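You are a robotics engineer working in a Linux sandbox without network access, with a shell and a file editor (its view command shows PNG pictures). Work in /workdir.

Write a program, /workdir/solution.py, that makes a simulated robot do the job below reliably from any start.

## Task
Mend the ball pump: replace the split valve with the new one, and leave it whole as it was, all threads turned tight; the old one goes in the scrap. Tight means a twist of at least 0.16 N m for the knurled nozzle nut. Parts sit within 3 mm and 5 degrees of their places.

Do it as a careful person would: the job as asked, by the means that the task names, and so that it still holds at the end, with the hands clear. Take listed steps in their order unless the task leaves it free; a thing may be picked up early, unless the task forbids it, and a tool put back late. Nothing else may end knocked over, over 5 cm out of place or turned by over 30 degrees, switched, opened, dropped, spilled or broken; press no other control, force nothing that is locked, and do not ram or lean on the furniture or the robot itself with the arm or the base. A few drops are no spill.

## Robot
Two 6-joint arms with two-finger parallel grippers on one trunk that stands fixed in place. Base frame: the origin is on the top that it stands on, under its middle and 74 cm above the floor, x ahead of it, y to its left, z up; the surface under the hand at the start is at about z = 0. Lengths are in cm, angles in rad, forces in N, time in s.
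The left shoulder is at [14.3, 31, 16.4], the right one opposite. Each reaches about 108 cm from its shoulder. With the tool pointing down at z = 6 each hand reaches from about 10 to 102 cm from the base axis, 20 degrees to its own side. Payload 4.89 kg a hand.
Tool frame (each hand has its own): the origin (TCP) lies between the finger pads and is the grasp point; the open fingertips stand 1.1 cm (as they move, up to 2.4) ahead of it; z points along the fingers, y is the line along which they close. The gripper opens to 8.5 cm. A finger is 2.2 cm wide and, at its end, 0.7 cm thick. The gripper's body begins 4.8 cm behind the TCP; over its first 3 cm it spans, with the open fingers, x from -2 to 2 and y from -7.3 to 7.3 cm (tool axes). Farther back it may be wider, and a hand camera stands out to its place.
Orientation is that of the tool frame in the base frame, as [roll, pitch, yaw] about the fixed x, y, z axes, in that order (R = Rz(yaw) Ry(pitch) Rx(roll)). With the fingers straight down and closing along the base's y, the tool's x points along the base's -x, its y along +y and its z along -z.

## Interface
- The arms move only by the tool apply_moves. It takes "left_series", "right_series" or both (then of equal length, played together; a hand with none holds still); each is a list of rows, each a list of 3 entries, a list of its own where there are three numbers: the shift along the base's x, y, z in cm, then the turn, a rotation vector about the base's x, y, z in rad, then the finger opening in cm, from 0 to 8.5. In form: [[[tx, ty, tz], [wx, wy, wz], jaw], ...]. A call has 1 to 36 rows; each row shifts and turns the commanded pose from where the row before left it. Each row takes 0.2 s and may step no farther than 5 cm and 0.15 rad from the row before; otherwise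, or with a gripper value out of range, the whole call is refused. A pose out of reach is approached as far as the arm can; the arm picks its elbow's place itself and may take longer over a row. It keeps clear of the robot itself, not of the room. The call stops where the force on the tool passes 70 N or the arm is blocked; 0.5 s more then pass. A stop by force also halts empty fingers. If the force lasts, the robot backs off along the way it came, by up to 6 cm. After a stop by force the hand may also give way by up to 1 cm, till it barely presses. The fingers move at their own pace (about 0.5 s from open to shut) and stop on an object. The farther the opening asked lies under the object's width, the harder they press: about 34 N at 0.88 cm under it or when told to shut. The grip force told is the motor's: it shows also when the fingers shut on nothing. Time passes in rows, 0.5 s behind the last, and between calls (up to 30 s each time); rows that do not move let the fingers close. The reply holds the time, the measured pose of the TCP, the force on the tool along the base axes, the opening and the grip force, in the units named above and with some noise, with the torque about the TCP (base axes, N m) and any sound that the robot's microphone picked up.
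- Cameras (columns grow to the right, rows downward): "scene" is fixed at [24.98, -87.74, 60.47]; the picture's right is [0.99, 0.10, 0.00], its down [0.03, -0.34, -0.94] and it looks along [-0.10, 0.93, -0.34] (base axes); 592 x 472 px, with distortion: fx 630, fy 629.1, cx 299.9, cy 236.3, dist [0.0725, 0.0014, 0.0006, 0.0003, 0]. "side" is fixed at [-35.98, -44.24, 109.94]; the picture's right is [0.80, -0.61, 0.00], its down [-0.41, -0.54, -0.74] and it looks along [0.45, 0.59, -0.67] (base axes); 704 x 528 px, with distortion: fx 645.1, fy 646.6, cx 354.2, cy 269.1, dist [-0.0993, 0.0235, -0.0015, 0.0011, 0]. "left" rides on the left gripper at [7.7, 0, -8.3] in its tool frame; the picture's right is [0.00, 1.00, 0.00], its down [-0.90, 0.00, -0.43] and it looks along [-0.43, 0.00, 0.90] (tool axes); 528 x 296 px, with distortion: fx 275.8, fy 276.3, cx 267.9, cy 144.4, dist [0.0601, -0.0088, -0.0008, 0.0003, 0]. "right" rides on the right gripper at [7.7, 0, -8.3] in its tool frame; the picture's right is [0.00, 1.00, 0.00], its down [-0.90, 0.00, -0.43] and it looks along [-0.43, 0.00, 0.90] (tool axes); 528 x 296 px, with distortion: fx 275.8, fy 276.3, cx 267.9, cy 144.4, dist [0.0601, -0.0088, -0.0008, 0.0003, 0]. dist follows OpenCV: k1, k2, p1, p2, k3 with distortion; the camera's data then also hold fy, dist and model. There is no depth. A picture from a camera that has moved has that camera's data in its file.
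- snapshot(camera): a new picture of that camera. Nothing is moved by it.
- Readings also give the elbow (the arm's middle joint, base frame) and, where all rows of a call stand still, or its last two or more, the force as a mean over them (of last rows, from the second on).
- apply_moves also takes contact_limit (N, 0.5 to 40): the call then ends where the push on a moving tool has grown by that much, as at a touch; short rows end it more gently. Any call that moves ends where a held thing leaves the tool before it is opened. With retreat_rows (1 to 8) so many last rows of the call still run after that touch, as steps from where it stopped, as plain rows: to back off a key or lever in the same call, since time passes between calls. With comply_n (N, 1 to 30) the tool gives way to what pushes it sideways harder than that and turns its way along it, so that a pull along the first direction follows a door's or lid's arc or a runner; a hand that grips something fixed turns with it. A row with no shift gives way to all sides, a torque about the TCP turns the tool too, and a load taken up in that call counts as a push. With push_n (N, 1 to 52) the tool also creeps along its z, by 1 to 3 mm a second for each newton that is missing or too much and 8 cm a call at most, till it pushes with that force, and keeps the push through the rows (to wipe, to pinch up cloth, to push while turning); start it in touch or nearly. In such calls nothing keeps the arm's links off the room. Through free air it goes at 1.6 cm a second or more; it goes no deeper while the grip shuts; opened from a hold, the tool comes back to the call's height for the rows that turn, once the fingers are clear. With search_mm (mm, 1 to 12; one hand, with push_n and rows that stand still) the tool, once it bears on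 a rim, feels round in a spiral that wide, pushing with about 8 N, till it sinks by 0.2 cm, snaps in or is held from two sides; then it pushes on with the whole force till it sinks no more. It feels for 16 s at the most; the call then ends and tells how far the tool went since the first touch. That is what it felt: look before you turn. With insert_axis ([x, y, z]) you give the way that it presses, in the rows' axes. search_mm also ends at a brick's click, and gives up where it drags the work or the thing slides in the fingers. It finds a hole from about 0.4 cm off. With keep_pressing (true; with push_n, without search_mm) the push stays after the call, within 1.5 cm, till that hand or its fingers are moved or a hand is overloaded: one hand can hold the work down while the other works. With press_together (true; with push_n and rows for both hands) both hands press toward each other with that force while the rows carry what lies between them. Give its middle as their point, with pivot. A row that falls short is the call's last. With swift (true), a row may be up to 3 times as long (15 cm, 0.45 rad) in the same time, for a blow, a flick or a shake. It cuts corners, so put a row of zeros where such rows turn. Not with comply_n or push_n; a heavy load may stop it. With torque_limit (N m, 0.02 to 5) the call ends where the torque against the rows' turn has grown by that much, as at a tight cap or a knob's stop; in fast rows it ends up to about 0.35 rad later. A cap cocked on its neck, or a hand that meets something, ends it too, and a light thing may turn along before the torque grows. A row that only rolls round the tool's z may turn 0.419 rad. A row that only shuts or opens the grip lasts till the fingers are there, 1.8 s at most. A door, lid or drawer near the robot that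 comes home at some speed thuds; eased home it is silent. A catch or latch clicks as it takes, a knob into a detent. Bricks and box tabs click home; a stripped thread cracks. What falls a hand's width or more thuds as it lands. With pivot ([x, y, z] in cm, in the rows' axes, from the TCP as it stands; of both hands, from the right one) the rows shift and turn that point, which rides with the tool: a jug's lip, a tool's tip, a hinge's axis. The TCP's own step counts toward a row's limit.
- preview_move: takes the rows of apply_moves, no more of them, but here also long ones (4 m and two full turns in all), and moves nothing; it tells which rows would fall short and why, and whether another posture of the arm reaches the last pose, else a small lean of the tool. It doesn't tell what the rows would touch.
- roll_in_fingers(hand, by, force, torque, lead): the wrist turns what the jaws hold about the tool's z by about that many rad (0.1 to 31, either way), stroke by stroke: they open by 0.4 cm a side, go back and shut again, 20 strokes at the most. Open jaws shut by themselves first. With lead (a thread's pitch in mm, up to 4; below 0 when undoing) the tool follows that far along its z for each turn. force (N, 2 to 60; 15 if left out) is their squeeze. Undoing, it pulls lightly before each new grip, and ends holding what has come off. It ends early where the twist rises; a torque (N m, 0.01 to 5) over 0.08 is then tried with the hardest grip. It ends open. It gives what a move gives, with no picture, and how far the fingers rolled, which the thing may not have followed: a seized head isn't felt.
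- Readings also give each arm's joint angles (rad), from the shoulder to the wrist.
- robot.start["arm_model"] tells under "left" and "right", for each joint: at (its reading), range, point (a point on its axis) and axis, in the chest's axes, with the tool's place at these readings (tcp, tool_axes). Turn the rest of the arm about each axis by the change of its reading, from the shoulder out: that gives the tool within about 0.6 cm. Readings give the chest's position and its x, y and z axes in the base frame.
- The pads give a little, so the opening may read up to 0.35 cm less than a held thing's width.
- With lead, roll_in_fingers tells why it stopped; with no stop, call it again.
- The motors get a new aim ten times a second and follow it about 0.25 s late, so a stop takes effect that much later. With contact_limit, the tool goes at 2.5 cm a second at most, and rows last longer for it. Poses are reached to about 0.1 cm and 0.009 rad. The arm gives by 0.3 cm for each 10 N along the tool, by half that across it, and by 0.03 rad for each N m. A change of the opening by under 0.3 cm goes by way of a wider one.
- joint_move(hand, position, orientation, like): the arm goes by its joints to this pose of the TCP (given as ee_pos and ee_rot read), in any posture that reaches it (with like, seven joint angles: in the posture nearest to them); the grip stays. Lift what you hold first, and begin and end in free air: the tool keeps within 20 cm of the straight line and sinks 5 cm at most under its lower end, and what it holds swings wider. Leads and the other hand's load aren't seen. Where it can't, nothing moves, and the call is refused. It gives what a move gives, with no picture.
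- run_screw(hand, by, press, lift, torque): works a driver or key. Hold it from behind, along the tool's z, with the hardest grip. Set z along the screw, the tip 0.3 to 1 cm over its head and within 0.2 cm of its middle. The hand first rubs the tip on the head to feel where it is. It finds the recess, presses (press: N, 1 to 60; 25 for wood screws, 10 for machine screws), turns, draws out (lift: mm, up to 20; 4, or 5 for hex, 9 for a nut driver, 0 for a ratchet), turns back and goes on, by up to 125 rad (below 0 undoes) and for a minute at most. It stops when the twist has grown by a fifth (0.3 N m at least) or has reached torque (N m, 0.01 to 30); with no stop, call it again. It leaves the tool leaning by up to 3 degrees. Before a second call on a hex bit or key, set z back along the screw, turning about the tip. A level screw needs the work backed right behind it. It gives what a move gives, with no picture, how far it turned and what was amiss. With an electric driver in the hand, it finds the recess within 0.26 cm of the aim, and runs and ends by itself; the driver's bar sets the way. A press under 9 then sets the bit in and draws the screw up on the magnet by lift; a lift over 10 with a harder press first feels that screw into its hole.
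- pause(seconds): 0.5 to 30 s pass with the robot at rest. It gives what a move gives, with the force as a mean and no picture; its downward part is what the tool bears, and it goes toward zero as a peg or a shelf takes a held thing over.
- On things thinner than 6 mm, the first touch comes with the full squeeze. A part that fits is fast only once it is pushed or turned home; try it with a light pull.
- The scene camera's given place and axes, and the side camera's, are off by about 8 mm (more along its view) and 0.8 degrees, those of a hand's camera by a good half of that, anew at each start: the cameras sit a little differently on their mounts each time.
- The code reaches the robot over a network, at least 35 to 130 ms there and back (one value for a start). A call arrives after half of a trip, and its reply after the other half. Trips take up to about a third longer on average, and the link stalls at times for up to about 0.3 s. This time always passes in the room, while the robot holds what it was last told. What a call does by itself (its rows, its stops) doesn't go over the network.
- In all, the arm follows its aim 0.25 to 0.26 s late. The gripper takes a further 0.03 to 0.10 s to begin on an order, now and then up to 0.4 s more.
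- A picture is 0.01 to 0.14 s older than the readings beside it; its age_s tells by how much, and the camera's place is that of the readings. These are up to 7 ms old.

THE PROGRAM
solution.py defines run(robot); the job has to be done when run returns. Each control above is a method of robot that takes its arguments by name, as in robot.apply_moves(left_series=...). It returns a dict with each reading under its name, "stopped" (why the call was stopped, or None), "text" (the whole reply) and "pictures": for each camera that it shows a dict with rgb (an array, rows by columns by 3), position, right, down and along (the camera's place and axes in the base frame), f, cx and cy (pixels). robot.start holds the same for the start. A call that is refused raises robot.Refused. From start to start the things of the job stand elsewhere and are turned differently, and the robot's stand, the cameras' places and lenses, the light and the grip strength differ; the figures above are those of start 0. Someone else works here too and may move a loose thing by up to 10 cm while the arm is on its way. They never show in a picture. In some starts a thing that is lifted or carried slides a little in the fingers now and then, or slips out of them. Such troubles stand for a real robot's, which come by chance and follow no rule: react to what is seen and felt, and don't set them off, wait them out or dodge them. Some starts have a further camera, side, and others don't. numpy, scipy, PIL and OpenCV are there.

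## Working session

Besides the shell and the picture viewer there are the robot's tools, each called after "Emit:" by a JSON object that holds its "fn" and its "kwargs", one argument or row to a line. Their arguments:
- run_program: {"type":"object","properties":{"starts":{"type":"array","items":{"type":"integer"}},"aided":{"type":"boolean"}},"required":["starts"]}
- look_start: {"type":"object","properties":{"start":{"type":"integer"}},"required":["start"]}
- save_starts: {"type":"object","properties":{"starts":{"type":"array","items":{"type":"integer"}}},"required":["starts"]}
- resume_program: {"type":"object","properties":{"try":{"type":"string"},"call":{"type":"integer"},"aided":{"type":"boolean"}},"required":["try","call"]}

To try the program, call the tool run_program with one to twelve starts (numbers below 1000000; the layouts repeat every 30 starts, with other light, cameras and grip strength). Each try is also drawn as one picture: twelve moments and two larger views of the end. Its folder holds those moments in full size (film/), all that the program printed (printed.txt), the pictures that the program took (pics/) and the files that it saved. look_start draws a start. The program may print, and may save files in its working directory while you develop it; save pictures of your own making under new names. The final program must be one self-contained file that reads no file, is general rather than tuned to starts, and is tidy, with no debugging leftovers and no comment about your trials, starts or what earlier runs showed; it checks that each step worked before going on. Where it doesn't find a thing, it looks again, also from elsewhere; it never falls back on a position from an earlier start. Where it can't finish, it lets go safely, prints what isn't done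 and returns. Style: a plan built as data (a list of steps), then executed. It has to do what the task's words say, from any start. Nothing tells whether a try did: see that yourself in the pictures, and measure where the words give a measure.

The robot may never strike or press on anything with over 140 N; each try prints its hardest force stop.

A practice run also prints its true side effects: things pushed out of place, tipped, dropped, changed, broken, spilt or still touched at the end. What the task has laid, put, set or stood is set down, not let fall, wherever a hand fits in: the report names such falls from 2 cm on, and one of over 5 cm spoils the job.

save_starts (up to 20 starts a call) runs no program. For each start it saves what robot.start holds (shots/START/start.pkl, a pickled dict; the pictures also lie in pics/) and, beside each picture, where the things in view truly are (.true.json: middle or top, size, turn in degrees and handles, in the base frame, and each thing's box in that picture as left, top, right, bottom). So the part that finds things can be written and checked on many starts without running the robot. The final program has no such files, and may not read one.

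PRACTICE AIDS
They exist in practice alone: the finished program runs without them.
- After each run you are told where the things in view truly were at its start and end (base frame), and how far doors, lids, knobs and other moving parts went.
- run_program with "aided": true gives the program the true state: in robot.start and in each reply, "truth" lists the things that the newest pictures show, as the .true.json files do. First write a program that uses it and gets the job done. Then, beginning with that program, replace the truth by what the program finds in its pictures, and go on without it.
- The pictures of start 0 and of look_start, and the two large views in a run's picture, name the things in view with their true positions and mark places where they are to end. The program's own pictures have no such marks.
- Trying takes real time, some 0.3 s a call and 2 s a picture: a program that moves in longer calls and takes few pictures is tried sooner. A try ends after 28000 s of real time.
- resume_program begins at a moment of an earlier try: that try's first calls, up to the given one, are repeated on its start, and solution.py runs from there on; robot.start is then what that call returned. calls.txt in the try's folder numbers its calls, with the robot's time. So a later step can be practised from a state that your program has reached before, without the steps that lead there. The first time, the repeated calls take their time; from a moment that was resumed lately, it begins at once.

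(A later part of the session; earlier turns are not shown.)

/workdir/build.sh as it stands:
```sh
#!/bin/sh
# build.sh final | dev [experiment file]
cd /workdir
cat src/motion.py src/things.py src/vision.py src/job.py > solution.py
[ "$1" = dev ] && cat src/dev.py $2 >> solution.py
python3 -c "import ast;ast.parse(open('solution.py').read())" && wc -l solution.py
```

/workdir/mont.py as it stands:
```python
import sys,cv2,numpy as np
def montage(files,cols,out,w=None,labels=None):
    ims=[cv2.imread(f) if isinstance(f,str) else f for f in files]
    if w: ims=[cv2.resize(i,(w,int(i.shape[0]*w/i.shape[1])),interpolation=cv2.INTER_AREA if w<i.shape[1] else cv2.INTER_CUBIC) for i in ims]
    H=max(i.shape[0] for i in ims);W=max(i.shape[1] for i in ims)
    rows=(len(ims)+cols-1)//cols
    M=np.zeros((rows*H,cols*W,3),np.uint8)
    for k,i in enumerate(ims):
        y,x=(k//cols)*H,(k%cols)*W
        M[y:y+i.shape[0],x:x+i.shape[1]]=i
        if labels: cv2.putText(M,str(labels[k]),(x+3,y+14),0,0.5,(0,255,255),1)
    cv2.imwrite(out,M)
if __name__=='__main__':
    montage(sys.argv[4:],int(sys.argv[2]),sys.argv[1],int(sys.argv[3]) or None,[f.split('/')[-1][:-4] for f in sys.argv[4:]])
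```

```bash
cd /workdir && cat src/job.py
```

```text
# ---------------------------------------------------------------- grasps

Option = namedtuple('Option', 'cost pose jaw also', defaults=[()])
HEADINGS = np.pi / 2 + np.arange(-12, 12) * np.pi / 12
PAD_HALF_WIDTH, PAD_CLEARANCE = 1.1, 0.17
RIGHTING_LEAN = -0.87
SQUEEZE = 1.0


def grasp(part, place, heading, lean):
    """The tool pose that holds the part across its axis, the pads clear of what it rests on."""
    R = pointing_down(heading, lean)
    dip = PAD_HALF_WIDTH * abs(np.sin(lean))
    if posture(place) == 'lying':
        along = 1.0 if lean <= RIGHTING_LEAN + 0.15 else min(part.height / 2, 1.55)
        tip = at_height(place.foot + along * place.axis, place.foot[2] - part.radius + PAD_CLEARANCE + dip)
    else:
        tip = part.middle(place) + (part.grip - part.height / 2) * UP
        tip = tip + R[:, 0] * max(0, PAD_CLEARANCE + dip - part.grip) / (R[2, 0] if dip else 1)
    return tip - FINGERTIP * R[:, 2], R


def grasp_options(part, place):
    """Ways to take hold of the part. Those from which it can be stood upright cost least."""
    if posture(place) == 'lying':
        ends = [place] if part in (NOZZLE, NUT) else [place, part.reversed(place)]
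        ways = [(0, end, yaw_of(end.axis), RIGHTING_LEAN + more) for end in ends for more in (0, 0.08)]
        ways += [(4 + abs(lean), place, yaw_of(place.axis) + back, lean)
                 for back in (0, np.pi) for lean in (0, 0.3, -0.3, -0.6)]
    else:
        ways = [(3 * abs(lean), place, heading, lean) for heading in HEADINGS for lean in (0, 0.2, -0.2, 0.4, -0.4, -0.7)]
        if posture(place) == 'inverted':
            ways = [(0, place, heading, RIGHTING_LEAN) for heading in HEADINGS] + [(4 + way[0],) + way[1:] for way in ways]
    return [(Option(cost + tight, grasp(part, end, heading, lean), 2 * part.radius + margin), end, heading, lean)
            for cost, end, heading, lean in ways for margin, tight in ((1.8, 0), (0.8, 1.2))]


# ---------------------------------------------------------------- the work

class Work:
    """The right hand with its camera, and what it can do at the bench."""

    def __init__(self, robot):
        self.robot, self.bench = robot, Bench()
        self.hand, self.left = Hand(robot, 'right'), Hand(robot, 'left')
        self.camera = None
        self.overviews = []
        self.held = None          # the part in the fingers
        self.hold = None          # its place in the tool's frame
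        self.parked = self.surveyed = self.scrapped = self.tight = self.finished = False

    # ---- moving

    def held_place(self, pose):
        p, R = pose
        return Place(p + R @ self.hold.foot, R @ self.hold.axis)

    def room(self, pose, jaw, blocks):
        """How clear the gripper and arm are of these obstacles and of the table."""
        body = body_balls(*pose, jaw)
        return min(gap(body, blocks), (body[:, 2] - body[:, 3]).min() + 1, 3 * gap(finger_balls(*pose, jaw), blocks))

    def route(self, goal, but=None):
        """The corners of the way to the goal: up, across at the lowest clear height, and down."""
        start, blocks = self.hand.aim, self.bench.obstacles(but)

        def clearance(height):
            poses = poses_along((at_height(start[0], height), start[1]), (at_height(goal[0], height), goal[1]), 2)
            least = min(self.room(pose, self.hand.jaw, blocks) for pose in poses)
            if self.held:
                places = [self.held_place(pose) for pose in poses]
                balls = np.array([[*(foot + h * axis), self.held.radius]
                                  for foot, axis in places for h in (self.held.radius / 2, self.held.height - 0.5)])
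                least = min(least, gap(balls, blocks) - 0.3, (balls[:, 2] - balls[:, 3]).min())
            return least

        lowest = max(start[0][2], goal[0][2])
        heights = [lowest] + [z for z in (8, 11, 15, 20, 25, 29, 34, 40) if z > lowest]
        height = next((z for z in heights if clearance(z) > 1.2), heights[-1])
        return [start, (at_height(start[0], height), start[1]), (at_height(goal[0], height), goal[1]), goal]

    def go(self, goal):
        corners = self.route(goal)
        legs = [(a, b) for a, b in zip(corners, corners[1:]) if np.abs(b[0] - a[0]).sum() + np.abs(b[1] - a[1]).sum() > 0.01]
        poses = [pose for a, b in legs for pose in poses_along(a, b, 3.0 if self.held else 4.5, eased=True)]
        self.confirm(self.hand.follow(poses))

    def move(self, p, R=None, **options):
        self.confirm(self.hand.move(p, R, **options))

    def touch_down(self, z, limit=3):
        """Sinks gently to the height z at the most. Tells whether something stopped it."""
        self.hand.move(at_height(self.hand.aim[0], z), step=0.15, contact_limit=limit)
        self.confirm()
        return bool(self.hand.stopped)

    def confirm(self, arrived=True):
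        """Makes sure that the held part is still there and that the hand got where it was sent."""
        if self.held and ('left the tool' in self.hand.stopped or self.hand.reading('width') < self.held.width - 0.45):
            part, self.held = self.held, None
            raise Setback(f'the {part.name} has slipped out of the fingers')
        if not arrived:
            raise Setback(f'the hand did not get where it was sent ({self.hand.stopped or "out of reach"})')

    def choose(self, options, but=None, lines_of_sight=None):
        """The index of the option with the best mix of low cost and clearance that the arm can reach."""
        blocks, ranked = self.bench.obstacles(but), []
        for index in np.argsort([option.cost for option in options], kind='stable'):
            cost, (p, R), jaw, also = options[index]
            if sum(merit < cost - 2.5 for merit, _ in ranked) >= 12:
                break
            poses = [(q + z * UP, S) for q, S in [(p, R), *also] for z in (0, 3, 6, 9)]
            if max(abs(wrist_roll(*pose)) for pose in poses) > ROLL_LIMIT - 0.1:
                continue
            room = min(self.room(pose, jaw, blocks) for pose in poses)
            if lines_of_sight:
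                room = min(room, gap(lines_of_sight[index], blocks))
            if room > 0.25:
                ranked.append((cost - min(room, 2.5) + 0.12 * abs(wrist_roll(p, R)), index))
        for _, index in sorted(ranked)[:15]:
            p, R = options[index].pose
            corners = self.route((p + 5 * UP, R)) + [(p, R), *options[index].also]
            if self.hand.can_follow([pose for a, b in zip(corners, corners[1:]) for pose in poses_along(a, b)]):
                return index
        raise Setback('there is no room for the hand')

    # ---- looking

    def look(self):
        picture = self.robot.snapshot(camera='right')['pictures']['right']
        self.camera = self.camera or Camera(picture, self.hand.pose)
        return View(self.camera, picture['rgb'], self.hand.pose, float(self.hand.reading('width')))

    def look_at(self, target, distance, slant, heading=None, but=None):
        """A picture of the target from about this distance, slant from the vertical and heading."""
        if not self.held:
            self.hand.jaw = 6.0
        options, lines = [], []
        for facing, more, steeper in product(HEADINGS[::2], (0, 7, 16), (0, 0.25)):
            p, R = self.camera.pose_to_see(target, distance + more, facing, slant - steeper)
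            cost = 0.25 * more + 8 * steeper
            if heading is not None:
                cost += 3 * abs((facing - heading + np.pi) % (2 * np.pi) - np.pi)
            sight = unit(p + R @ self.camera.place - target)
            options.append(Option(cost, (p, R), self.hand.jaw))
            lines.append(np.array([[*(target + k * sight), -0.5] for k in range(4, int(distance), 2)]))
        self.go(options[self.choose(options, but, lines if distance < 30 else None)].pose)
        return self.look()

    def inspect(self):
        """Sees what is on the pump and how high it sits."""
        bench = self.bench
        valve = [part for part in bench.stack if part in (OLD_VALVE, NEW_VALVE)]
        stacks = [valve + [NOZZLE, NUT], [OLD_VALVE], [NEW_VALVE], valve + [NOZZLE], []]
        for heading in (np.pi / 2, np.pi, 0):
            known, bench.stack = bench.stack, valve + [NOZZLE, NUT]
            try:
                view = self.look_at(at_height(bench.pump, 16), 19, 0.7, heading)
            finally:
                bench.stack = known
            for stack in stacks:
                pump, lift, certainty = sight_pump(view, bench, stack)
                if certainty > 0.5 and -0.5 < lift < 2.6 and apart(pump, bench.plate[0]) < 1.5:
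                    bench.pump, bench.stack, bench.lift = pump, stack, lift
                    bench.loose = {part: place for part, place in bench.loose.items() if part not in stack}
                    return
        raise Setback('the top of the pump does not look as it should')

    def sweep(self):
        """Pictures of the whole table, one after another, from several sides."""
        middle = self.bench.plate[0]
        for x, y, heading in ((0, -10, 0), (0, 4, np.pi), (0, -8, np.pi / 2), (-8, 8, np.pi), (8, 14, 0),
                              (0, 12, -np.pi / 2), (4, -28, 0), (22, -22, np.pi / 2), (14, 0, 0), (-14, -8, np.pi / 2)):
            try:
                yield self.look_at(middle + [x, y, 0], 40, 0.35, heading)
            except Setback:
                continue

    def look_closely(self, part, spot):
        """The part's place and posture if it lies within a hand's width of the spot."""
        for _ in range(2):
            view = self.look_at(at_height(spot, 1.2), 21, 0.37, but=part)
            sightings = sight_part(view, self.bench, part, spot)
            if not sightings or sightings[0][0] < 0.3:
                return None
            certainty, place = sightings[0]
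            if apart(part.middle(place), spot) < 2.5:
                return place if certainty > 0.5 else None
            spot = part.middle(place)
        return None

    def find(self, part):
        """Looks for a loose part where it was last seen, then all over the table."""
        last = self.bench.loose.pop(part, None)

        def leads():
            if last:
                yield part.middle(last)
            for view in self.sweep():
                yield from [part.middle(place) for certainty, place in sight_part(view, self.bench, part)[:2]
                            if certainty > 0.25]

        for spot in leads():
            place = self.look_closely(part, spot)
            if place:
                self.bench.loose[part] = place
                return place
        raise Setback(f'the {part.name} is nowhere to be seen')

    def find_tray(self):
        def views():
            if self.bench.tray:
                yield self.look_at(self.bench.tray[0], 33, 0.2)
            yield from self.sweep()

        for view in views():
            tray = find_tray(view, self.bench, self.held_outline(view))
            if tray:
                self.bench.tray = tray
                return
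        raise Setback('the scrap tray is nowhere to be seen')

    def held_outline(self, view):
        if not self.held:
            return []
        return [np.vstack([solid.points for solid in self.held.solids(self.held_place(view.tool), view.eye)])]

    def check_hold(self):
        """Takes a picture and sees how far the held part has slid along the fingers."""
        view = self.look()
        place, along = self.held_place(view.tool), view.tool[1][:, 2]

        def model(x):
            return self.held.solids(Place(place.foot + x[0] * along, place.axis), view.eye)

        canvas = Canvas(view, model([0]), 1.3)
        slide = canvas.fit(model, [0], [0.4])
        if canvas.agreement(model(slide)) > 0.25 and abs(slide[0]) < 1.8:
            self.hold = Place(self.hold.foot + slide[0] * UP, self.hold.axis)
        return view

    # ---- handling

    def close_on(self, part, place):
        self.hand.set_jaw(part.width - SQUEEZE)
        width = self.hand.reading('width')
        if not part.width - 0.35 < width < 2 * part.radius + 0.3:
            raise Setback(f'the fingers have not closed on the {part.name}')
        p, R = self.hand.pose
        self.held, self.hold = part, Place((place.foot - p) @ R * [1, 0, 1], unit(place.axis @ R * [1, 0, 1]))

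    def let_go(self):
        """Opens the fingers a little and lifts them clear."""
        width = 2 * self.held.radius if self.held else self.hand.reading('width')
        self.held = None
        self.hand.set_jaw(width + 1.0)
        self.hand.move(self.hand.aim[0] + 6 * UP, step=1.5)

    def grip_on_pump(self, part):
        """Takes hold of the uppermost part on the pump, where it is."""
        bench = self.bench
        place = bench.places()[part]
        options = [Option(0, grasp(part, place, heading, 0), 2 * part.radius + 1.8) for heading in HEADINGS]
        _, (p, R), self.hand.jaw, _ = options[self.choose(options, part)]
        self.go((p + 4.5 * UP, R))
        pump, _, certainty = sight_pump(self.look(), bench, bench.stack)
        if certainty < 0.4:
            raise Setback(f'the {part.name} is not seen on the pump')
        bench.pump = pump
        lift = bench.lift if bench.lift > 0.25 else 0
        place = Place(at_height(pump, part.seat + lift), UP)
        p = grasp(part, place, yaw_of(-R[:, 0]), 0)[0]
        self.move(p + 2.2 * UP, R)
        self.move(p, R, step=0.4, contact_limit=8)
        self.close_on(part, place)

    def unscrew(self):
        """Turns the held nut off its thread, and sees that the pump stays down when the nut rises."""
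        for _ in range(6):
            self.hand.set_jaw(NUT.width + 1.2)
            self.hand.roll(by=-12, lead=-PITCH, force=30)
            if 'come off' not in self.hand.stopped:
                continue
            self.hand.jaw = NUT.width - SQUEEZE
            self.hold = Place(np.array([0, 0, self.hand.pose[0][2] - NUT.seat - NUT.rest - 0.15]), -UP)
            self.move(self.hand.aim[0] + 1.6 * UP, step=0.5)
            if nozzle_lift(self.look(), self.bench) < 1.0:
                return
            self.touch_down(self.hand.aim[0][2] - 1.8)
        self.held = None
        raise Setback('the nut does not come off')

    def take_off(self, part):
        self.grip_on_pump(part)
        if part is NUT:
            self.unscrew()
        self.bench.stack.remove(part)
        self.bench.lift = 0.0
        self.move(self.hand.aim[0] + (self.pump_top() + 1.5 - self.held_place(self.hand.aim).foot[2]) * UP, step=1)

    def pump_top(self):
        return max([NECK_TOP] + [part.seat + part.height for part in self.bench.stack])

    def pick_up(self, part):
        """Takes a loose part, after a last look from close by."""
        for _ in range(4):
            ways = grasp_options(part, self.find(part))
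            option, place, heading, lean = ways[self.choose([way[0] for way in ways], part)]
            self.hand.jaw = option.jaw
            self.go((option.pose[0] + 8 * UP, option.pose[1]))
            for height in (3.2, 1.6):
                place = check_place(self.look(), self.bench, part, place)
                if not place:
                    break
                self.bench.loose[part] = place
                if posture(place) == 'lying':
                    heading += np.arcsin(np.cross(level(heading), place.axis)[2] * np.sign(level(heading) @ place.axis))
                p, R = grasp(part, place, heading, lean)
                self.move(p + height * UP, R)
            else:
                self.hand.move(p, R, step=0.4, contact_limit=8)
                if self.hand.pose[0][2] < p[2] + 0.7:
                    self.close_on(part, place)
                    del self.bench.loose[part]
                    self.move(self.hand.aim[0] + 3.5 * UP, step=1.5)
                    return
            self.move(at_height(self.hand.aim[0], option.pose[0][2] + 8))
        raise Setback(f'the {part.name} is not where the fingers would close')

    def upright_lean(self):
        """The lean of the tool at which the held part is upright."""
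        return float(np.arctan2(-self.hold.axis[0], -self.hold.axis[2]))

    def placing(self, foot, heading, lean):
        R = pointing_down(heading, lean)
        return foot - R @ self.hold.foot, R

    def free_spots(self):
        """Spots of bare table not far from the pump, the roomiest first."""
        bench, step, reach = self.bench, 0.5, 30
        bare = sum(view.from_above(view.likeness('table') * ~view.hidden, bench.plate[0], 0, reach, step) > 0.5
                   for view in self.overviews) >= 2
        bare = cv2.morphologyEx(bare.astype(np.uint8), cv2.MORPH_CLOSE, np.ones((3, 3)))
        margin = cv2.distanceTransform(bare, cv2.DIST_L2, 3)[::4, ::4] * step
        ticks = np.arange(-reach, reach + 1, 4 * step)
        spots = np.array([bench.plate[0] + [x, y, 0] for y in ticks for x in ticks])
        low = np.min([block.distance(spots + UP) for block in bench.obstacles()], axis=0)
        high = np.min([block.distance(spots + 9 * UP) for block in bench.tall_things()], axis=0)
        merit = np.minimum(np.minimum(low, margin.ravel()), 7) + np.minimum(high, 11) - 0.25 * np.linalg.norm(spots - bench.plate[0], axis=1)
        return spots[[k for k in np.argsort(-merit) if min(low[k], margin.ravel()[k]) > 3]]

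    def lower(self, p, R):
        """Sets the held part down, and lets go once it is felt to stand."""
        self.move(p + 1.6 * UP, R)
        if not self.touch_down(p[2] - 1.2):
            raise Setback(f'the {self.held.name} meets nothing to stand on')
        self.bench.loose[self.held] = self.held_place(self.hand.pose)
        self.let_go()

    def set_down(self):
        """Stands the held part on the table; if the grasp doesn't allow that, lays it ready to be stood up."""
        part, taken = self.held, []
        for _ in range(4):
            lean = self.upright_lean()
            spots = [spot for spot in self.free_spots() if all(apart(spot, other) > 5 for other in taken)][:24:4]
            options = []
            for (rank, spot), heading in product(enumerate(spots), HEADINGS):
                if abs(lean) < 0.95:
                    options.append(Option(0.2 * rank, self.placing(spot, heading, lean), 2 * part.radius + 1.8))
                else:
                    place = part.lying(spot, heading if lean > 0 else heading + np.pi, 0)
                    pose = self.placing(place.foot, heading, lean - np.sign(lean) * (np.pi / 2 + part.droop))
                    then = grasp(part, place, yaw_of(place.axis), RIGHTING_LEAN)
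                    options.append(Option(0.2 * rank, pose, 2 * part.radius + 1.8, [then]))
            index = self.choose(options)
            (p, R), spot = options[index].pose, spots[index // len(HEADINGS)]
            self.go((p + 6 * UP, R))
            before = self.hold.foot
            view = self.check_hold()
            if is_bare(view, spot, self.held_outline(view)):
                self.lower(p - R @ (self.hold.foot - before), R)
                return
            taken.append(spot)
        raise Setback('there is no free spot on the table')

    def fetch(self, part, lean_limit=0.25):
        """Gets the part into the hand, held from above along its axis."""
        if part in self.bench.stack:
            self.take_off(part)
            return
        for _ in range(6):
            self.pick_up(part)
            if abs(self.upright_lean()) < lean_limit:
                return
            self.set_down()
        raise Setback(f'the {part.name} cannot be stood upright')

    # ---- the steps

    def park(self):
        """Swings the left arm round behind its base, out of the right one's way."""
        hand, left = self.hand, self.left
        hand.move(at_height(hand.aim[0], 42))
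        self.move([38, -2, 42], pointing_down(1.9, -0.1))

        def posture_(pan, lift, elbow):
            return [pan, lift, 0, elbow, lift + elbow, np.pi / 2, joints[6]]

        joints = left.reading('joint angles')
        if joints[0] < -1.2:
            left.follow([(at_height(left.aim[0], z), left.aim[1]) for z in np.linspace(left.aim[0][2], 47, 5)[1:]])
            joints = left.reading('joint angles')
            way = [posture_(-1.9, joints[1], joints[3]), posture_(-2.88, 0, 1.25)]
        else:
            pan = max(joints[0], -0.4)
            way = [posture_(pan, joints[1], joints[3]), posture_(pan, -0.3, 0.85),
                   posture_(2.6, -0.3, 0.85), posture_(2.6, 0.15, 0.9)]
        left.sweep_joints(way)
        self.parked = abs(left.reading('joint angles')[0] - way[-1][0]) < 0.25

    def survey(self):
        """Finds the pump, calibrates the camera on its plate, and finds the other things."""
        bench = self.bench = Bench()
        self.hand.jaw = WIDE_OPEN
        for x, y in ((20, 18), (22, -6), (38, 12), (26, 34)):
            self.go((np.array([x, y, 40.0]), pointing_down(0, -0.4)))
            view = self.look()
            bench.plate = find_plate(view, bench)
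            if bench.plate:
                break
        else:
            raise Setback('the pump is nowhere to be seen')
        bench.pump, bench.stack = bench.plate[0], [OLD_VALVE, NOZZLE, NUT]
        sightings = []

        def take_in(view):
            middle, yaw = bench.plate
            sightings.append((view, find_screws(view, middle, yaw + np.arange(-3, 4) * 0.02, 2.0)[2]))

        take_in(view)
        for distance, slant, heading in ((42, 0.3, 0), (43, 0.45, np.pi / 2), (42, 0.3, np.pi), (42, 0.15, 4.2)):
            self.go(self.camera.pose_to_see(bench.pump, distance, heading, slant))
            take_in(self.look())
        bench.plate = calibrate(self.camera, sightings, *bench.plate)[:2]
        bench.pump, self.overviews = bench.plate[0], [view for view, _ in sightings]
        bench.leaflet = find_leaflet(points_in_space(self.overviews), bench.pump)
        for slant, heading in ((0.5, np.pi), (0.6, np.pi / 2), (0.5, 0)):
            take_in(self.look_at(bench.pump, 30, slant, heading))
        *plate, miss = calibrate(self.camera, sightings, *bench.plate)
        bench.plate, bench.pump = tuple(plate), plate[0]
        if miss > 0.5 or sum(np.isfinite(screws[:, 0]).sum() for _, screws in sightings) < 16:
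            raise Setback('the pictures of the plate do not agree')
        self.inspect()
        bench.tray = next(filter(None, (find_tray(view, bench) for view in self.overviews)), None)
        if not bench.tray:
            self.find_tray()
        seen = [sighting for view in self.overviews[:4] for sighting in sight_part(view, bench, NEW_VALVE)]
        if seen:
            bench.loose[NEW_VALVE] = max(seen, key=lambda sighting: sighting[0])[1]
        self.find(NEW_VALVE)
        self.surveyed = True

    def set_aside(self, part):
        if part not in self.bench.stack:
            self.find(part)
            return
        self.take_off(part)
        self.set_down()
        self.inspect()

    def scrap(self, part):
        bench = self.bench
        self.find_tray()
        self.fetch(part, lean_limit=0.45)
        for _ in range(3):
            middle, yaw = bench.tray
            spots = [at_height(middle + turn(yaw * UP) @ [x, y, 0], TRAY_FLOOR) for x in (0, -2.2, 2.2) for y in (0, -1.2, 1.2)]
            options = [Option(3 * abs(tilt) + 0.25 * apart(spot, middle),
                              self.placing(spot, heading, self.upright_lean() + tilt), part.width + 1.6)
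                       for tilt in (0, 0.2, -0.2) for spot in spots for heading in HEADINGS]
            p, R = options[self.choose(options)].pose
            self.go((p + 10 * UP, R))
            view = self.check_hold()
            tray = find_tray(view, bench, self.held_outline(view))
            if tray and apart(tray[0], middle) < 0.9 and abs(np.sin(tray[1] - yaw)) < 0.15:
                self.lower(p, R)
                self.scrapped = self.in_scrap(part)
                self.inspect()
                return
            self.find_tray()
        raise Setback('the scrap tray is not where it was')

    def in_scrap(self, part):
        return self.bench.floor(part.middle(self.find(part))) == TRAY_FLOOR

    def seat(self, part):
        """Puts the part on the pump and sees that it has gone home."""
        bench, hand = self.bench, self.hand
        if part in bench.stack:
            self.set_aside(part)
        self.fetch(part)
        lean = self.upright_lean()
        over = at_height(bench.pump, self.pump_top() + 3)
        options = [Option(0, self.placing(over, heading, lean), 2 * part.radius + 1.0,
                          [self.placing(at_height(over, part.seat), heading, lean)]) for heading in HEADINGS]
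        heading = HEADINGS[self.choose(options)]
        self.go(self.placing(over, heading, lean))
        for _ in range(3):
            view = self.check_hold()
            pump, _, certainty = sight_pump(view, bench, bench.stack, self.held_outline(view))
            if certainty < 0.3:
                raise Setback('the top of the pump is not seen')
            bench.pump = pump
            p, R = self.placing(at_height(pump, part.seat + part.rest), heading, lean)
            self.move(self.placing(at_height(pump, self.pump_top() + 0.6), heading, lean)[0], R, step=1)
            for feel in (False, True, True):
                if feel:
                    hand.feel_in(6, 4)
                    self.confirm()
                else:
                    self.touch_down(p[2] - 0.9)
                if hand.pose[0][2] < p[2] + 0.45:
                    self.let_go()
                    self.inspect()
                    return
            self.move(at_height(hand.aim[0], p[2] + over[2] - part.seat - part.rest), step=1)
            self.go(self.placing(over, heading, lean))
        raise Setback(f'the {part.name} does not go home')

    def tighten(self, part):
        self.grip_on_pump(part)
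        self.touch_down(self.hand.aim[0][2] - 0.6)
        self.held = None
        for _ in range(4):
            self.hand.roll(by=12, lead=PITCH, force=30, torque=TWIST)
            if self.hand.stopped:
                break
        firm = 'torque asked for' in self.hand.stopped
        self.let_go()
        self.inspect()
        self.tight = firm and part in self.bench.stack and self.bench.lift < part.rest / 2
        if firm and not self.tight:
            self.set_aside(part)

    def finish(self):
        """Sees that the split valve is still in the scrap, and takes the hand away."""
        self.find_tray()
        self.scrapped = self.in_scrap(OLD_VALVE)
        self.move(at_height(self.hand.aim[0], 36))
        self.finished = self.scrapped

    def recover(self):
        """After a setback: frees the hand and sees what is on the pump."""
        if self.held:
            self.move(self.hand.aim[0] + 7 * UP, step=1)
            self.set_down()
        else:
            self.let_go()
        if self.surveyed:
            self.inspect()


# ---------------------------------------------------------------- the plan

PITCH, TWIST = 1.6, 0.25
Step = namedtuple('Step', 'task action arguments done')


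def is_off(part):
    """While the split valve is in the pump, the part has to be off it and found."""
    return lambda work: OLD_VALVE not in work.bench.stack or part in work.bench.loose


PLAN = [
    Step('move the left arm out of the way', Work.park, [], lambda work: work.parked),
    Step('find the pump, the new valve and the scrap tray', Work.survey, [], lambda work: work.surveyed),
    Step('unscrew the nut and set it aside', Work.set_aside, [NUT], is_off(NUT)),
    Step('lift the nozzle off and set it aside', Work.set_aside, [NOZZLE], is_off(NOZZLE)),
    Step('put the split valve in the scrap', Work.scrap, [OLD_VALVE], lambda work: work.scrapped),
    Step('put the new valve in', Work.seat, [NEW_VALVE], lambda work: work.bench.seated(NEW_VALVE)),
    Step('put the nozzle back', Work.seat, [NOZZLE], lambda work: work.bench.seated(NOZZLE)),
    Step('put the nut back', Work.seat, [NUT], lambda work: work.bench.seated(NUT)),
    Step('turn the nut tight', Work.tighten, [NUT], lambda work: work.tight),
    Step('check the scrap and take the hand away', Work.finish, [], lambda work: work.finished),
]
ATTEMPTS = 6


def run(robot):
    work, attempts, upset = Work(robot), Counter(), False
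    while True:
        if upset:
            try:
                work.recover()
            except (Setback, robot.Refused) as setback:
                print(f'Setback: {setback}.')
        remaining = [step for step in PLAN if not step.done(work)]
        if not remaining or attempts[remaining[0].task] == ATTEMPTS:
            break
        step, upset = remaining[0], False
        attempts[step.task] += 1
        try:
            step.action(work, *step.arguments)
        except (Setback, robot.Refused) as setback:
            print(f'Setback: {setback}.')
            upset = True
    if remaining:
        print('Not done: ' + '; '.join(step.task for step in remaining) + '.')
    else:
        print('The pump is mended and the split valve is in the scrap.')
```

```bash
cd /workdir && ./build.sh dev && cat lib.py logs.py show.py && ls runs | tail -5 && du -sh runs && df -h . | tail -1
```

```text
1485 solution.py
for _f in ('motion','things','vision','job'): exec(compile(open(f'/workdir/src/{_f}.py').read(),_f,'exec'))
from logs import *
from mont import montage
import time
REF=pickle.load(open('/workdir/ref2.pkl','rb'))
PART={'nut':NUT,'nozzle':NOZZLE,'old':OLD_VALVE,'new':NEW_VALVE}
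def mkview(cam,l): return View(cam,l['pic']['rgb'],l['pose'],l['jaw'])
def calib(L,idx=(1,2,3,4,5,7)):
    cam=Camera(L[1]['pic'],L[1]['pose']); c=np.array(L[1]['known']['pump nozzle']['centre'])+[0.5,-0.5,0]; S=[]
    for i in idx:
        v=mkview(cam,L[i]); cc,yaw,px=find_screws(v,c,np.pi/2+np.arange(-0.06,0.061,0.02),2.0); S.append((v,px))
    return cam,calibrate(cam,S,c,np.pi/2),S
def overlay(v,solids,k=4,pad=14):
    P=np.vstack([v.project(s.points) for s in solids]); a=np.maximum(P.min(0)-pad,0).astype(int); b=np.minimum(P.max(0)+pad,[528,296]).astype(int)
    im=(255*(v.rgb[a[1]:b[1],a[0]:b[0],::-1]/255.)**0.6).astype(np.uint8); im[v.hidden[a[1]:b[1],a[0]:b[0]],0]=160
    k=max(1,300//max(im.shape[:2])); im=cv2.resize(im,None,fx=k,fy=k,interpolation=cv2.INTER_CUBIC)
    for s in solids:
        if s.material!='hole': cv2.polylines(im,[cv2.convexHull((((v.project(s.points)-a+0.5)*k-0.5)*16).astype(np.int32))],True,(0,255,255),1,cv2.LINE_AA,4)
    return im
M0=Rotation.from_matrix(np.array([[0,-0.9027,-0.4303],[1,0,0],[0,-0.4303,0.9027]])).as_matrix()
def refcam(d,L):
    cam=Camera(L[1]['pic'],L[1]['pose']); x=REF[d]; cam.place=np.array([7.7,0,-8.3])+M0@x[:3]; cam.axes=M0@turn(x[3:6]); return cam
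import pickle,glob,numpy as np
np.set_printoptions(precision=2,suppress=True,linewidth=200)
DIRS=sorted(glob.glob('/workdir/runs/01[23]_*'))
NAME={'nut':'knurled nozzle nut','nozzle':'pump nozzle','old':'split valve','new':'valve'}
def load(d): return pickle.load(open(d+'/log.pkl','rb'))
import sys,pickle,cv2
from mont import montage
L=pickle.load(open(sys.argv[1]+'/log.pkl','rb'))
cols=int(sys.argv[2]); w=int(sys.argv[3])
idx=[int(a) for a in sys.argv[4:]] or range(len(L))
montage([L[i]['pic']['rgb'][:,:,::-1].copy() for i in idx],cols,'v/a.png',w or None,[f"{i} {L[i]['tag']}" for i in idx])
013_start18
013_start2
013_start5
013_start7
013_start9
1017M	runs
/dev/vda        252G  2.5G   79G   4% /
```

Emit:
{"fn": "run_program", "kwargs": {
  "starts": [0,4,17],
  "aided": true
}}

```text
start 0: the program ran to its end; ended at 382 s after 138 calls; force stops 0; side effects: pump body tipped; pump body was pushed out of place; picture: runs/014_start0/film.png
truly, at the start (base frame, cm): valve middle [3.9, 17.6, 1.2], turned 80.0 degrees; pump nozzle middle [17.0, 20.0, 17.3], turned -90.0 degrees; knurled nozzle nut middle [17.0, 20.0, 14.8], turned -90.0 degrees; scrap top [24.1, 37.3, 0.4], turned -75.0 degrees; leaflet middle [44.9, 20.0, 13.3], turned -89.0 degrees; pump body middle [17.0, 20.0, 7.9], turned -90.0 degrees
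truly, at the end (base frame, cm): valve middle [3.9, 17.6, 1.2], turned 80.0 degrees; pump nozzle middle [33.2, 19.9, 1.1], turned -90.0 degrees; knurled nozzle nut middle [31.0, 19.9, 1.8], turned 95.0 degrees; scrap top [24.1, 37.3, 0.4], turned -75.0 degrees; pump body middle [23.8, 20.0, 2.9], turned -91.0 degrees; scrap tray middle [24.1, 37.3, 1.4], turned -75.0 degrees; leaflet middle [46.5, 20.0, 13.3], turned -88.0 degrees
Setback: the nut does not come off.
Setback: the top of the pump does not look as it should.
Setback: the nozzle nut is not seen on the pump.
Setback: the top of the pump does not look as it should.
Setback: the nozzle nut is not seen on the pump.
Setback: the top of the pump does not look as it should.
Setback: the nozzle nut is not seen on the pump.
Setback: the top of the pump does not look as it should.
Setback: the nozzle nut is not seen on the pump.
Setback: the top of the pump does not look as it should.
Setback: the nozzle nut is not seen on the pump.
Setback: the top of the pump does not look as it should.
Not done: unscrew the nut and set it aside; lift the nozzle off and set it aside; put the split valve in the scrap; put the new valve in; turn the nut tight; check the scrap and take the hand away.

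start 4: the program ran to its end; ended at 638 s after 381 calls; force stops 0; side effects: none; picture: runs/014_start4/film.png
truly, at the start (base frame, cm): valve middle [17.4, 36.1, 1.2], turned 1.0 degrees; pump nozzle middle [17.0, 20.0, 17.3], turned -90.0 degrees; knurled nozzle nut middle [17.0, 20.0, 14.8], turned -90.0 degrees; scrap top [29.6, 27.4, 0.4], turned -78.0 degrees; leaflet middle [49.8, 24.3, 13.3], turned -94.0 degrees; insulating tape middle [53.0, -12.0, 1.0], turned -90.0 degrees
truly, at the end (base frame, cm): pump nozzle middle [17.0, 19.9, 17.3], turned -91.0 degrees; knurled nozzle nut middle [3.0, 19.9, 0.9], turned -90.0 degrees; split valve middle [29.6, 27.4, 1.6], turned -108.0 degrees; scrap top [29.6, 27.4, 0.4], turned -78.0 degrees; pump body middle [17.0, 20.0, 7.9], turned -90.0 degrees; scrap tray middle [29.6, 27.4, 1.4], turned -78.0 degrees; leaflet middle [49.8, 24.3, 13.3], turned -94.0 degrees
Setback: the top of the pump does not look as it should.
Setback: the top of the pump does not look as it should.
Setback: the nozzle nut is not where the fingers would close.
Setback: the nozzle nut is not where the fingers would close.
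Setback: the nozzle nut is not where the fingers would close.
Setback: the nozzle nut is not where the fingers would close.
Setback: the nozzle nut is not where the fingers would close.
Setback: the nozzle nut is not where the fingers would close.
Not done: put the nut back; turn the nut tight; check the scrap and take the hand away.

start 17: the program ran to its end; ended at 554 s after 215 calls; force stops 0; side effects: none; picture: runs/014_start17/film.png
truly, at the start (base frame, cm): valve middle [5.7, 12.4, 1.2], turned -56.0 degrees; pump nozzle middle [17.0, 20.0, 17.3], turned -90.0 degrees; knurled nozzle nut middle [17.0, 20.0, 14.8], turned -90.0 degrees; scrap top [22.9, 35.7, 0.4], turned -108.0 degrees; leaflet middle [47.4, 20.5, 13.3], turned -97.0 degrees; pump body middle [17.0, 20.0, 7.9], turned -90.0 degrees; insulating tape middle [53.0, -12.0, 1.0], turned -90.0 degrees; scrap tray middle [22.9, 35.7, 1.4], turned -108.0 degrees
truly, at the end (base frame, cm): valve middle [17.0, 20.0, 14.8], turned -54.0 degrees; pump nozzle middle [17.0, 20.0, 17.3], turned -65.0 degrees; knurled nozzle nut middle [17.0, 20.0, 14.8], turned -86.0 degrees; split valve middle [23.0, 35.7, 1.6], turned -105.0 degrees; scrap top [22.9, 35.7, 0.4], turned -108.0 degrees; pump body middle [17.0, 20.0, 7.9], turned -90.0 degrees; scrap tray middle [22.9, 35.7, 1.4], turned -108.0 degrees; leaflet middle [47.4, 20.5, 13.3], turned -97.0 degrees
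Setback: the top of the pump does not look as it should.
Setback: the top of the pump does not look as it should.
The pump is mended and the split valve is in the scrap.
```

```bash
cd /workdir && head -70 runs/014_start0/out.txt | cut -c1-260
```

```text
   0.0 STEP move the left arm out of the way
   6.3 STEP find the pump, the new valve and the scrap tray
  31.2   PIC 0 survey<g [20.01 18.   40.01] | new valve [3.9, 17.6, 1.2] t0
  31.2   find_plate  -> [[16.6  20.09  0.  ], 1.58] (0.0s)
  33.5   PIC 1 survey<g [11.4  20.16 31.48] | new valve [3.9, 17.6, 1.2] t0
  38.3   PIC 2 survey<g [16.65  9.74 31.25] | new valve [3.9, 17.6, 1.2] t0
  42.8   PIC 3 survey<g [21.78 20.1  31.49] | new valve [3.9, 17.6, 1.2] t0
  46.2   PIC 4 survey<g [16.82 20.45 31.92] | new valve [3.9, 17.6, 1.2] t0
  46.2   calibrate [[, #], [, #], [, #], [, #]] [16.6  20.09  0.  ] 1.58 -> [[16.97 19.94  0.  ], 1.57, 0.11] (0.0s)
  46.2   find_leaflet [16.97 19.94  0.  ] -> [[35.05 19.58  0.  ], 0.01, 57.77] (0.0s)
  46.2   choose cost 0.00 heading 3.14 lean 0.15 jaw 6.0 room 4.5
  50.7   PIC 5 look_at<survey [22.65 19.82 18.71] | new valve [3.9, 17.6, 1.2] t0
  50.7   choose cost 0.00 heading 1.57 lean 0.25 jaw 6.0 room 6.2
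  55.4   PIC 6 look_at<survey [16.82 12.41 18.2 ] | new valve [3.9, 17.6, 1.2] t0
  55.4   choose cost 0.00 heading -0.00 lean 0.15 jaw 6.0 room 4.5
  60.5   PIC 7 look_at<survey [11.36 20.15 18.77] | new valve [3.9, 17.6, 1.2] t0
  60.5   calibrate [[, #], [, #], [, #], [, #]] [16.97 19.94  0.  ] 1.57 -> [[16.97 19.95  0.  ], 1.57, 0.15] (0.0s)
  60.5   inspect
  60.5     choose cost 0.00 heading 1.57 lean 0.35 jaw 6.0 room 7.1
  65.9     PIC 8 look_at<inspect [16.72 17.98 25.21] | new valve [3.9, 17.6, 1.2] t0
  65.9     sight_pump  [split valve, nozzle, nozzle nut] -> [[17.   19.88  0.  ], -0.10, 0.8967006] (0.5s)
  65.9   find_tray  -> [[24.3  37.43  0.  ], 1.83] (0.0s)
  65.9   sight_part  new valve -> [[0.44642052, Place([ 3.92 17.61  0.  ] [0. 0. 1.])]] (0.1s)
  65.9   sight_part  new valve -> [[0.7497726, Place([ 3.94 17.61  0.  ] [0. 0. 1.])]] (0.1s)
  65.9   sight_part  new valve -> [[0.5872134, Place([ 3.85 17.66  0.  ] [0. 0. 1.])]] (0.2s)
  65.9   sight_part  new valve -> [[0.59, Place([ 2.74 17.39  0.7 ] [0.96 0.3  0.  ])]] (0.2s)
  65.9   find new valve
  65.9     choose cost 0.00 heading 1.57 lean 0.02 jaw 6.0 room 2.6
  70.0     PIC 9 look_at<look_closely [ 3.68 17.98 12.36] | new valve [3.9, 17.6, 1.2] t0
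  70.0     sight_part  new valve [ 3.94 17.61  1.2 ] -> [[0.776716, Place([ 3.93 17.55  0.  ] [0. 0. 1.])]] (0.2s)
  70.0 STEP unscrew the nut and set it aside
  70.0   take_off nozzle nut
  70.0     choose cost 0.00 heading 1.31 lean -0.00 jaw 5.0 room 0.8
  73.6     PIC 10 grip_on_pump<take_off [17.05 19.9  20.94] | new valve [3.9, 17.6, 1.2] t0
  73.6     sight_pump  [split valve, nozzle, nozzle nut] -> [[16.92 19.9   0.  ], -0.18, 0.8353131] (0.5s)
  78.6     hold nozzle nut [-0.01 -0.    2.59] lean 0.00 w 3.29 err [ 0.11  0.09 -0.  ]
  78.6     unscrew
 153.4       roll -12.008 [16.93 20.01 17.14] 5.03 
 163.5       roll -3.142 [17.01 19.88 17.7 ] 3.31 it has come off its thread and is still held
 165.2       PIC 11 unscrew<g [17.   19.86 19.36] | new valve [3.9, 17.6, 1.2] t0
 165.2       nozzle_lift  -> 1.88 (0.0s)
 166.8       touch True [17.01 19.84 19.07] foot [16.99 19.84 15.9 ]
 184.7       roll 0.0 [17.01 19.92 18.77] 0.01 the grip shut on nothing
 188.4       roll 0.0 [17.01 19.92 18.76] 0.02 the jaws are shut, and hold nothing
 192.2       roll 0.0 [17.   19.92 18.79] 0.02 the jaws are shut, and hold nothing
 196.0       roll 0.0 [17.   19.92 18.78] 0.0 the jaws are shut, and hold nothing
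 196.0 >>> Setback: the nut does not come off.
 196.0 recover
 196.0   let_go
 199.3   inspect
 199.3     choose cost 0.00 heading 1.57 lean 0.35 jaw 6.0 room 7.1
 202.4     PIC 12 look_at<inspect [16.69 17.94 25.17] | new valve [3.9, 17.6, 1.2] t0 | nozzle [33.2, 19.9, 1.1] t108 | nozzle nut [31.0, 19.9, 1.8] t99
 202.4     sight_pump  [split valve, nozzle, nozzle nut] -> [[17.86 17.8   0.  ], -0.35, -0.2635617] (1.4s)
 202.4     sight_pump  [split valve] -> [[16.77 18.5   0.  ], -0.60, -1.0] (0.2s)
 202.4     sight_pump  [new valve] -> [[16.77 18.5   0.  ], -0.60, -1.0] (0.2s)
 202.4     sight_pump  [split valve, nozzle] -> [[16.72 18.5   0.  ], -1.90, -1.0] (0.4s)
 202.4     sight_pump  [] -> [[16.72 18.25  0.  ], 0.00, -1.0] (0.1s)
 202.4     choose cost 0.00 heading 3.14 lean 0.35 jaw 6.0 room 7.1
 209.3     PIC 13 look_at<inspect [18.91 19.66 25.16] | new valve [3.9, 17.6, 1.2] t0 | nozzle [33.2, 19.9, 1.1] t108 | nozzle nut [31.0, 19.9, 1.8] t99
 209.3     sight_pump  [split valve, nozzle, nozzle nut] -> [[14.68 19.93  0.  ], -1.38, -0.9991303] (1.4s)
 209.3     sight_pump  [split valve] -> [[14.68 20.1   0.  ], -0.65, -1.0] (0.3s)
 209.3     sight_pump  [new valve] -> [[15.63 18.75  0.  ], -0.60, -0.18855399] (0.2s)
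 209.3     sight_pump  [split valve, nozzle] -> [[14.68 19.92  0.  ], -2.98, -0.9999999] (0.8s)
 209.3     sight_pump  [] -> [[14.71 20.25  0.  ], 0.00, -1.0] (0.1s)
 209.3     choose cost 0.00 heading -0.00 lean 0.35 jaw 6.0 room 7.1
 221.3     PIC 14 look_at<inspect [14.98 20.15 25.2 ] | new valve [3.9, 17.6, 1.2] t0 | nozzle [33.2, 19.9, 1.1] t108 | nozzle nut [31.0, 19.9, 1.8] t99
 221.3     sight_pump  [split valve, nozzle, nozzle nut] -> [[15.25 19.62  0.  ], -0.70, -0.02501559] (0.9s)
 221.3     sight_pump  [split valve] -> [[15.26 20.55  0.  ], -0.70, -0.99994504] (0.2s)
 221.3     sight_pump  [new valve] -> [[15.26 20.55  0.  ], -0.70, -1.0] (0.2s)
 221.3     sight_pump  [split valve, nozzle] -> [[15.3  20.53  0.  ], -1.30, -0.98175794] (0.5s)
```

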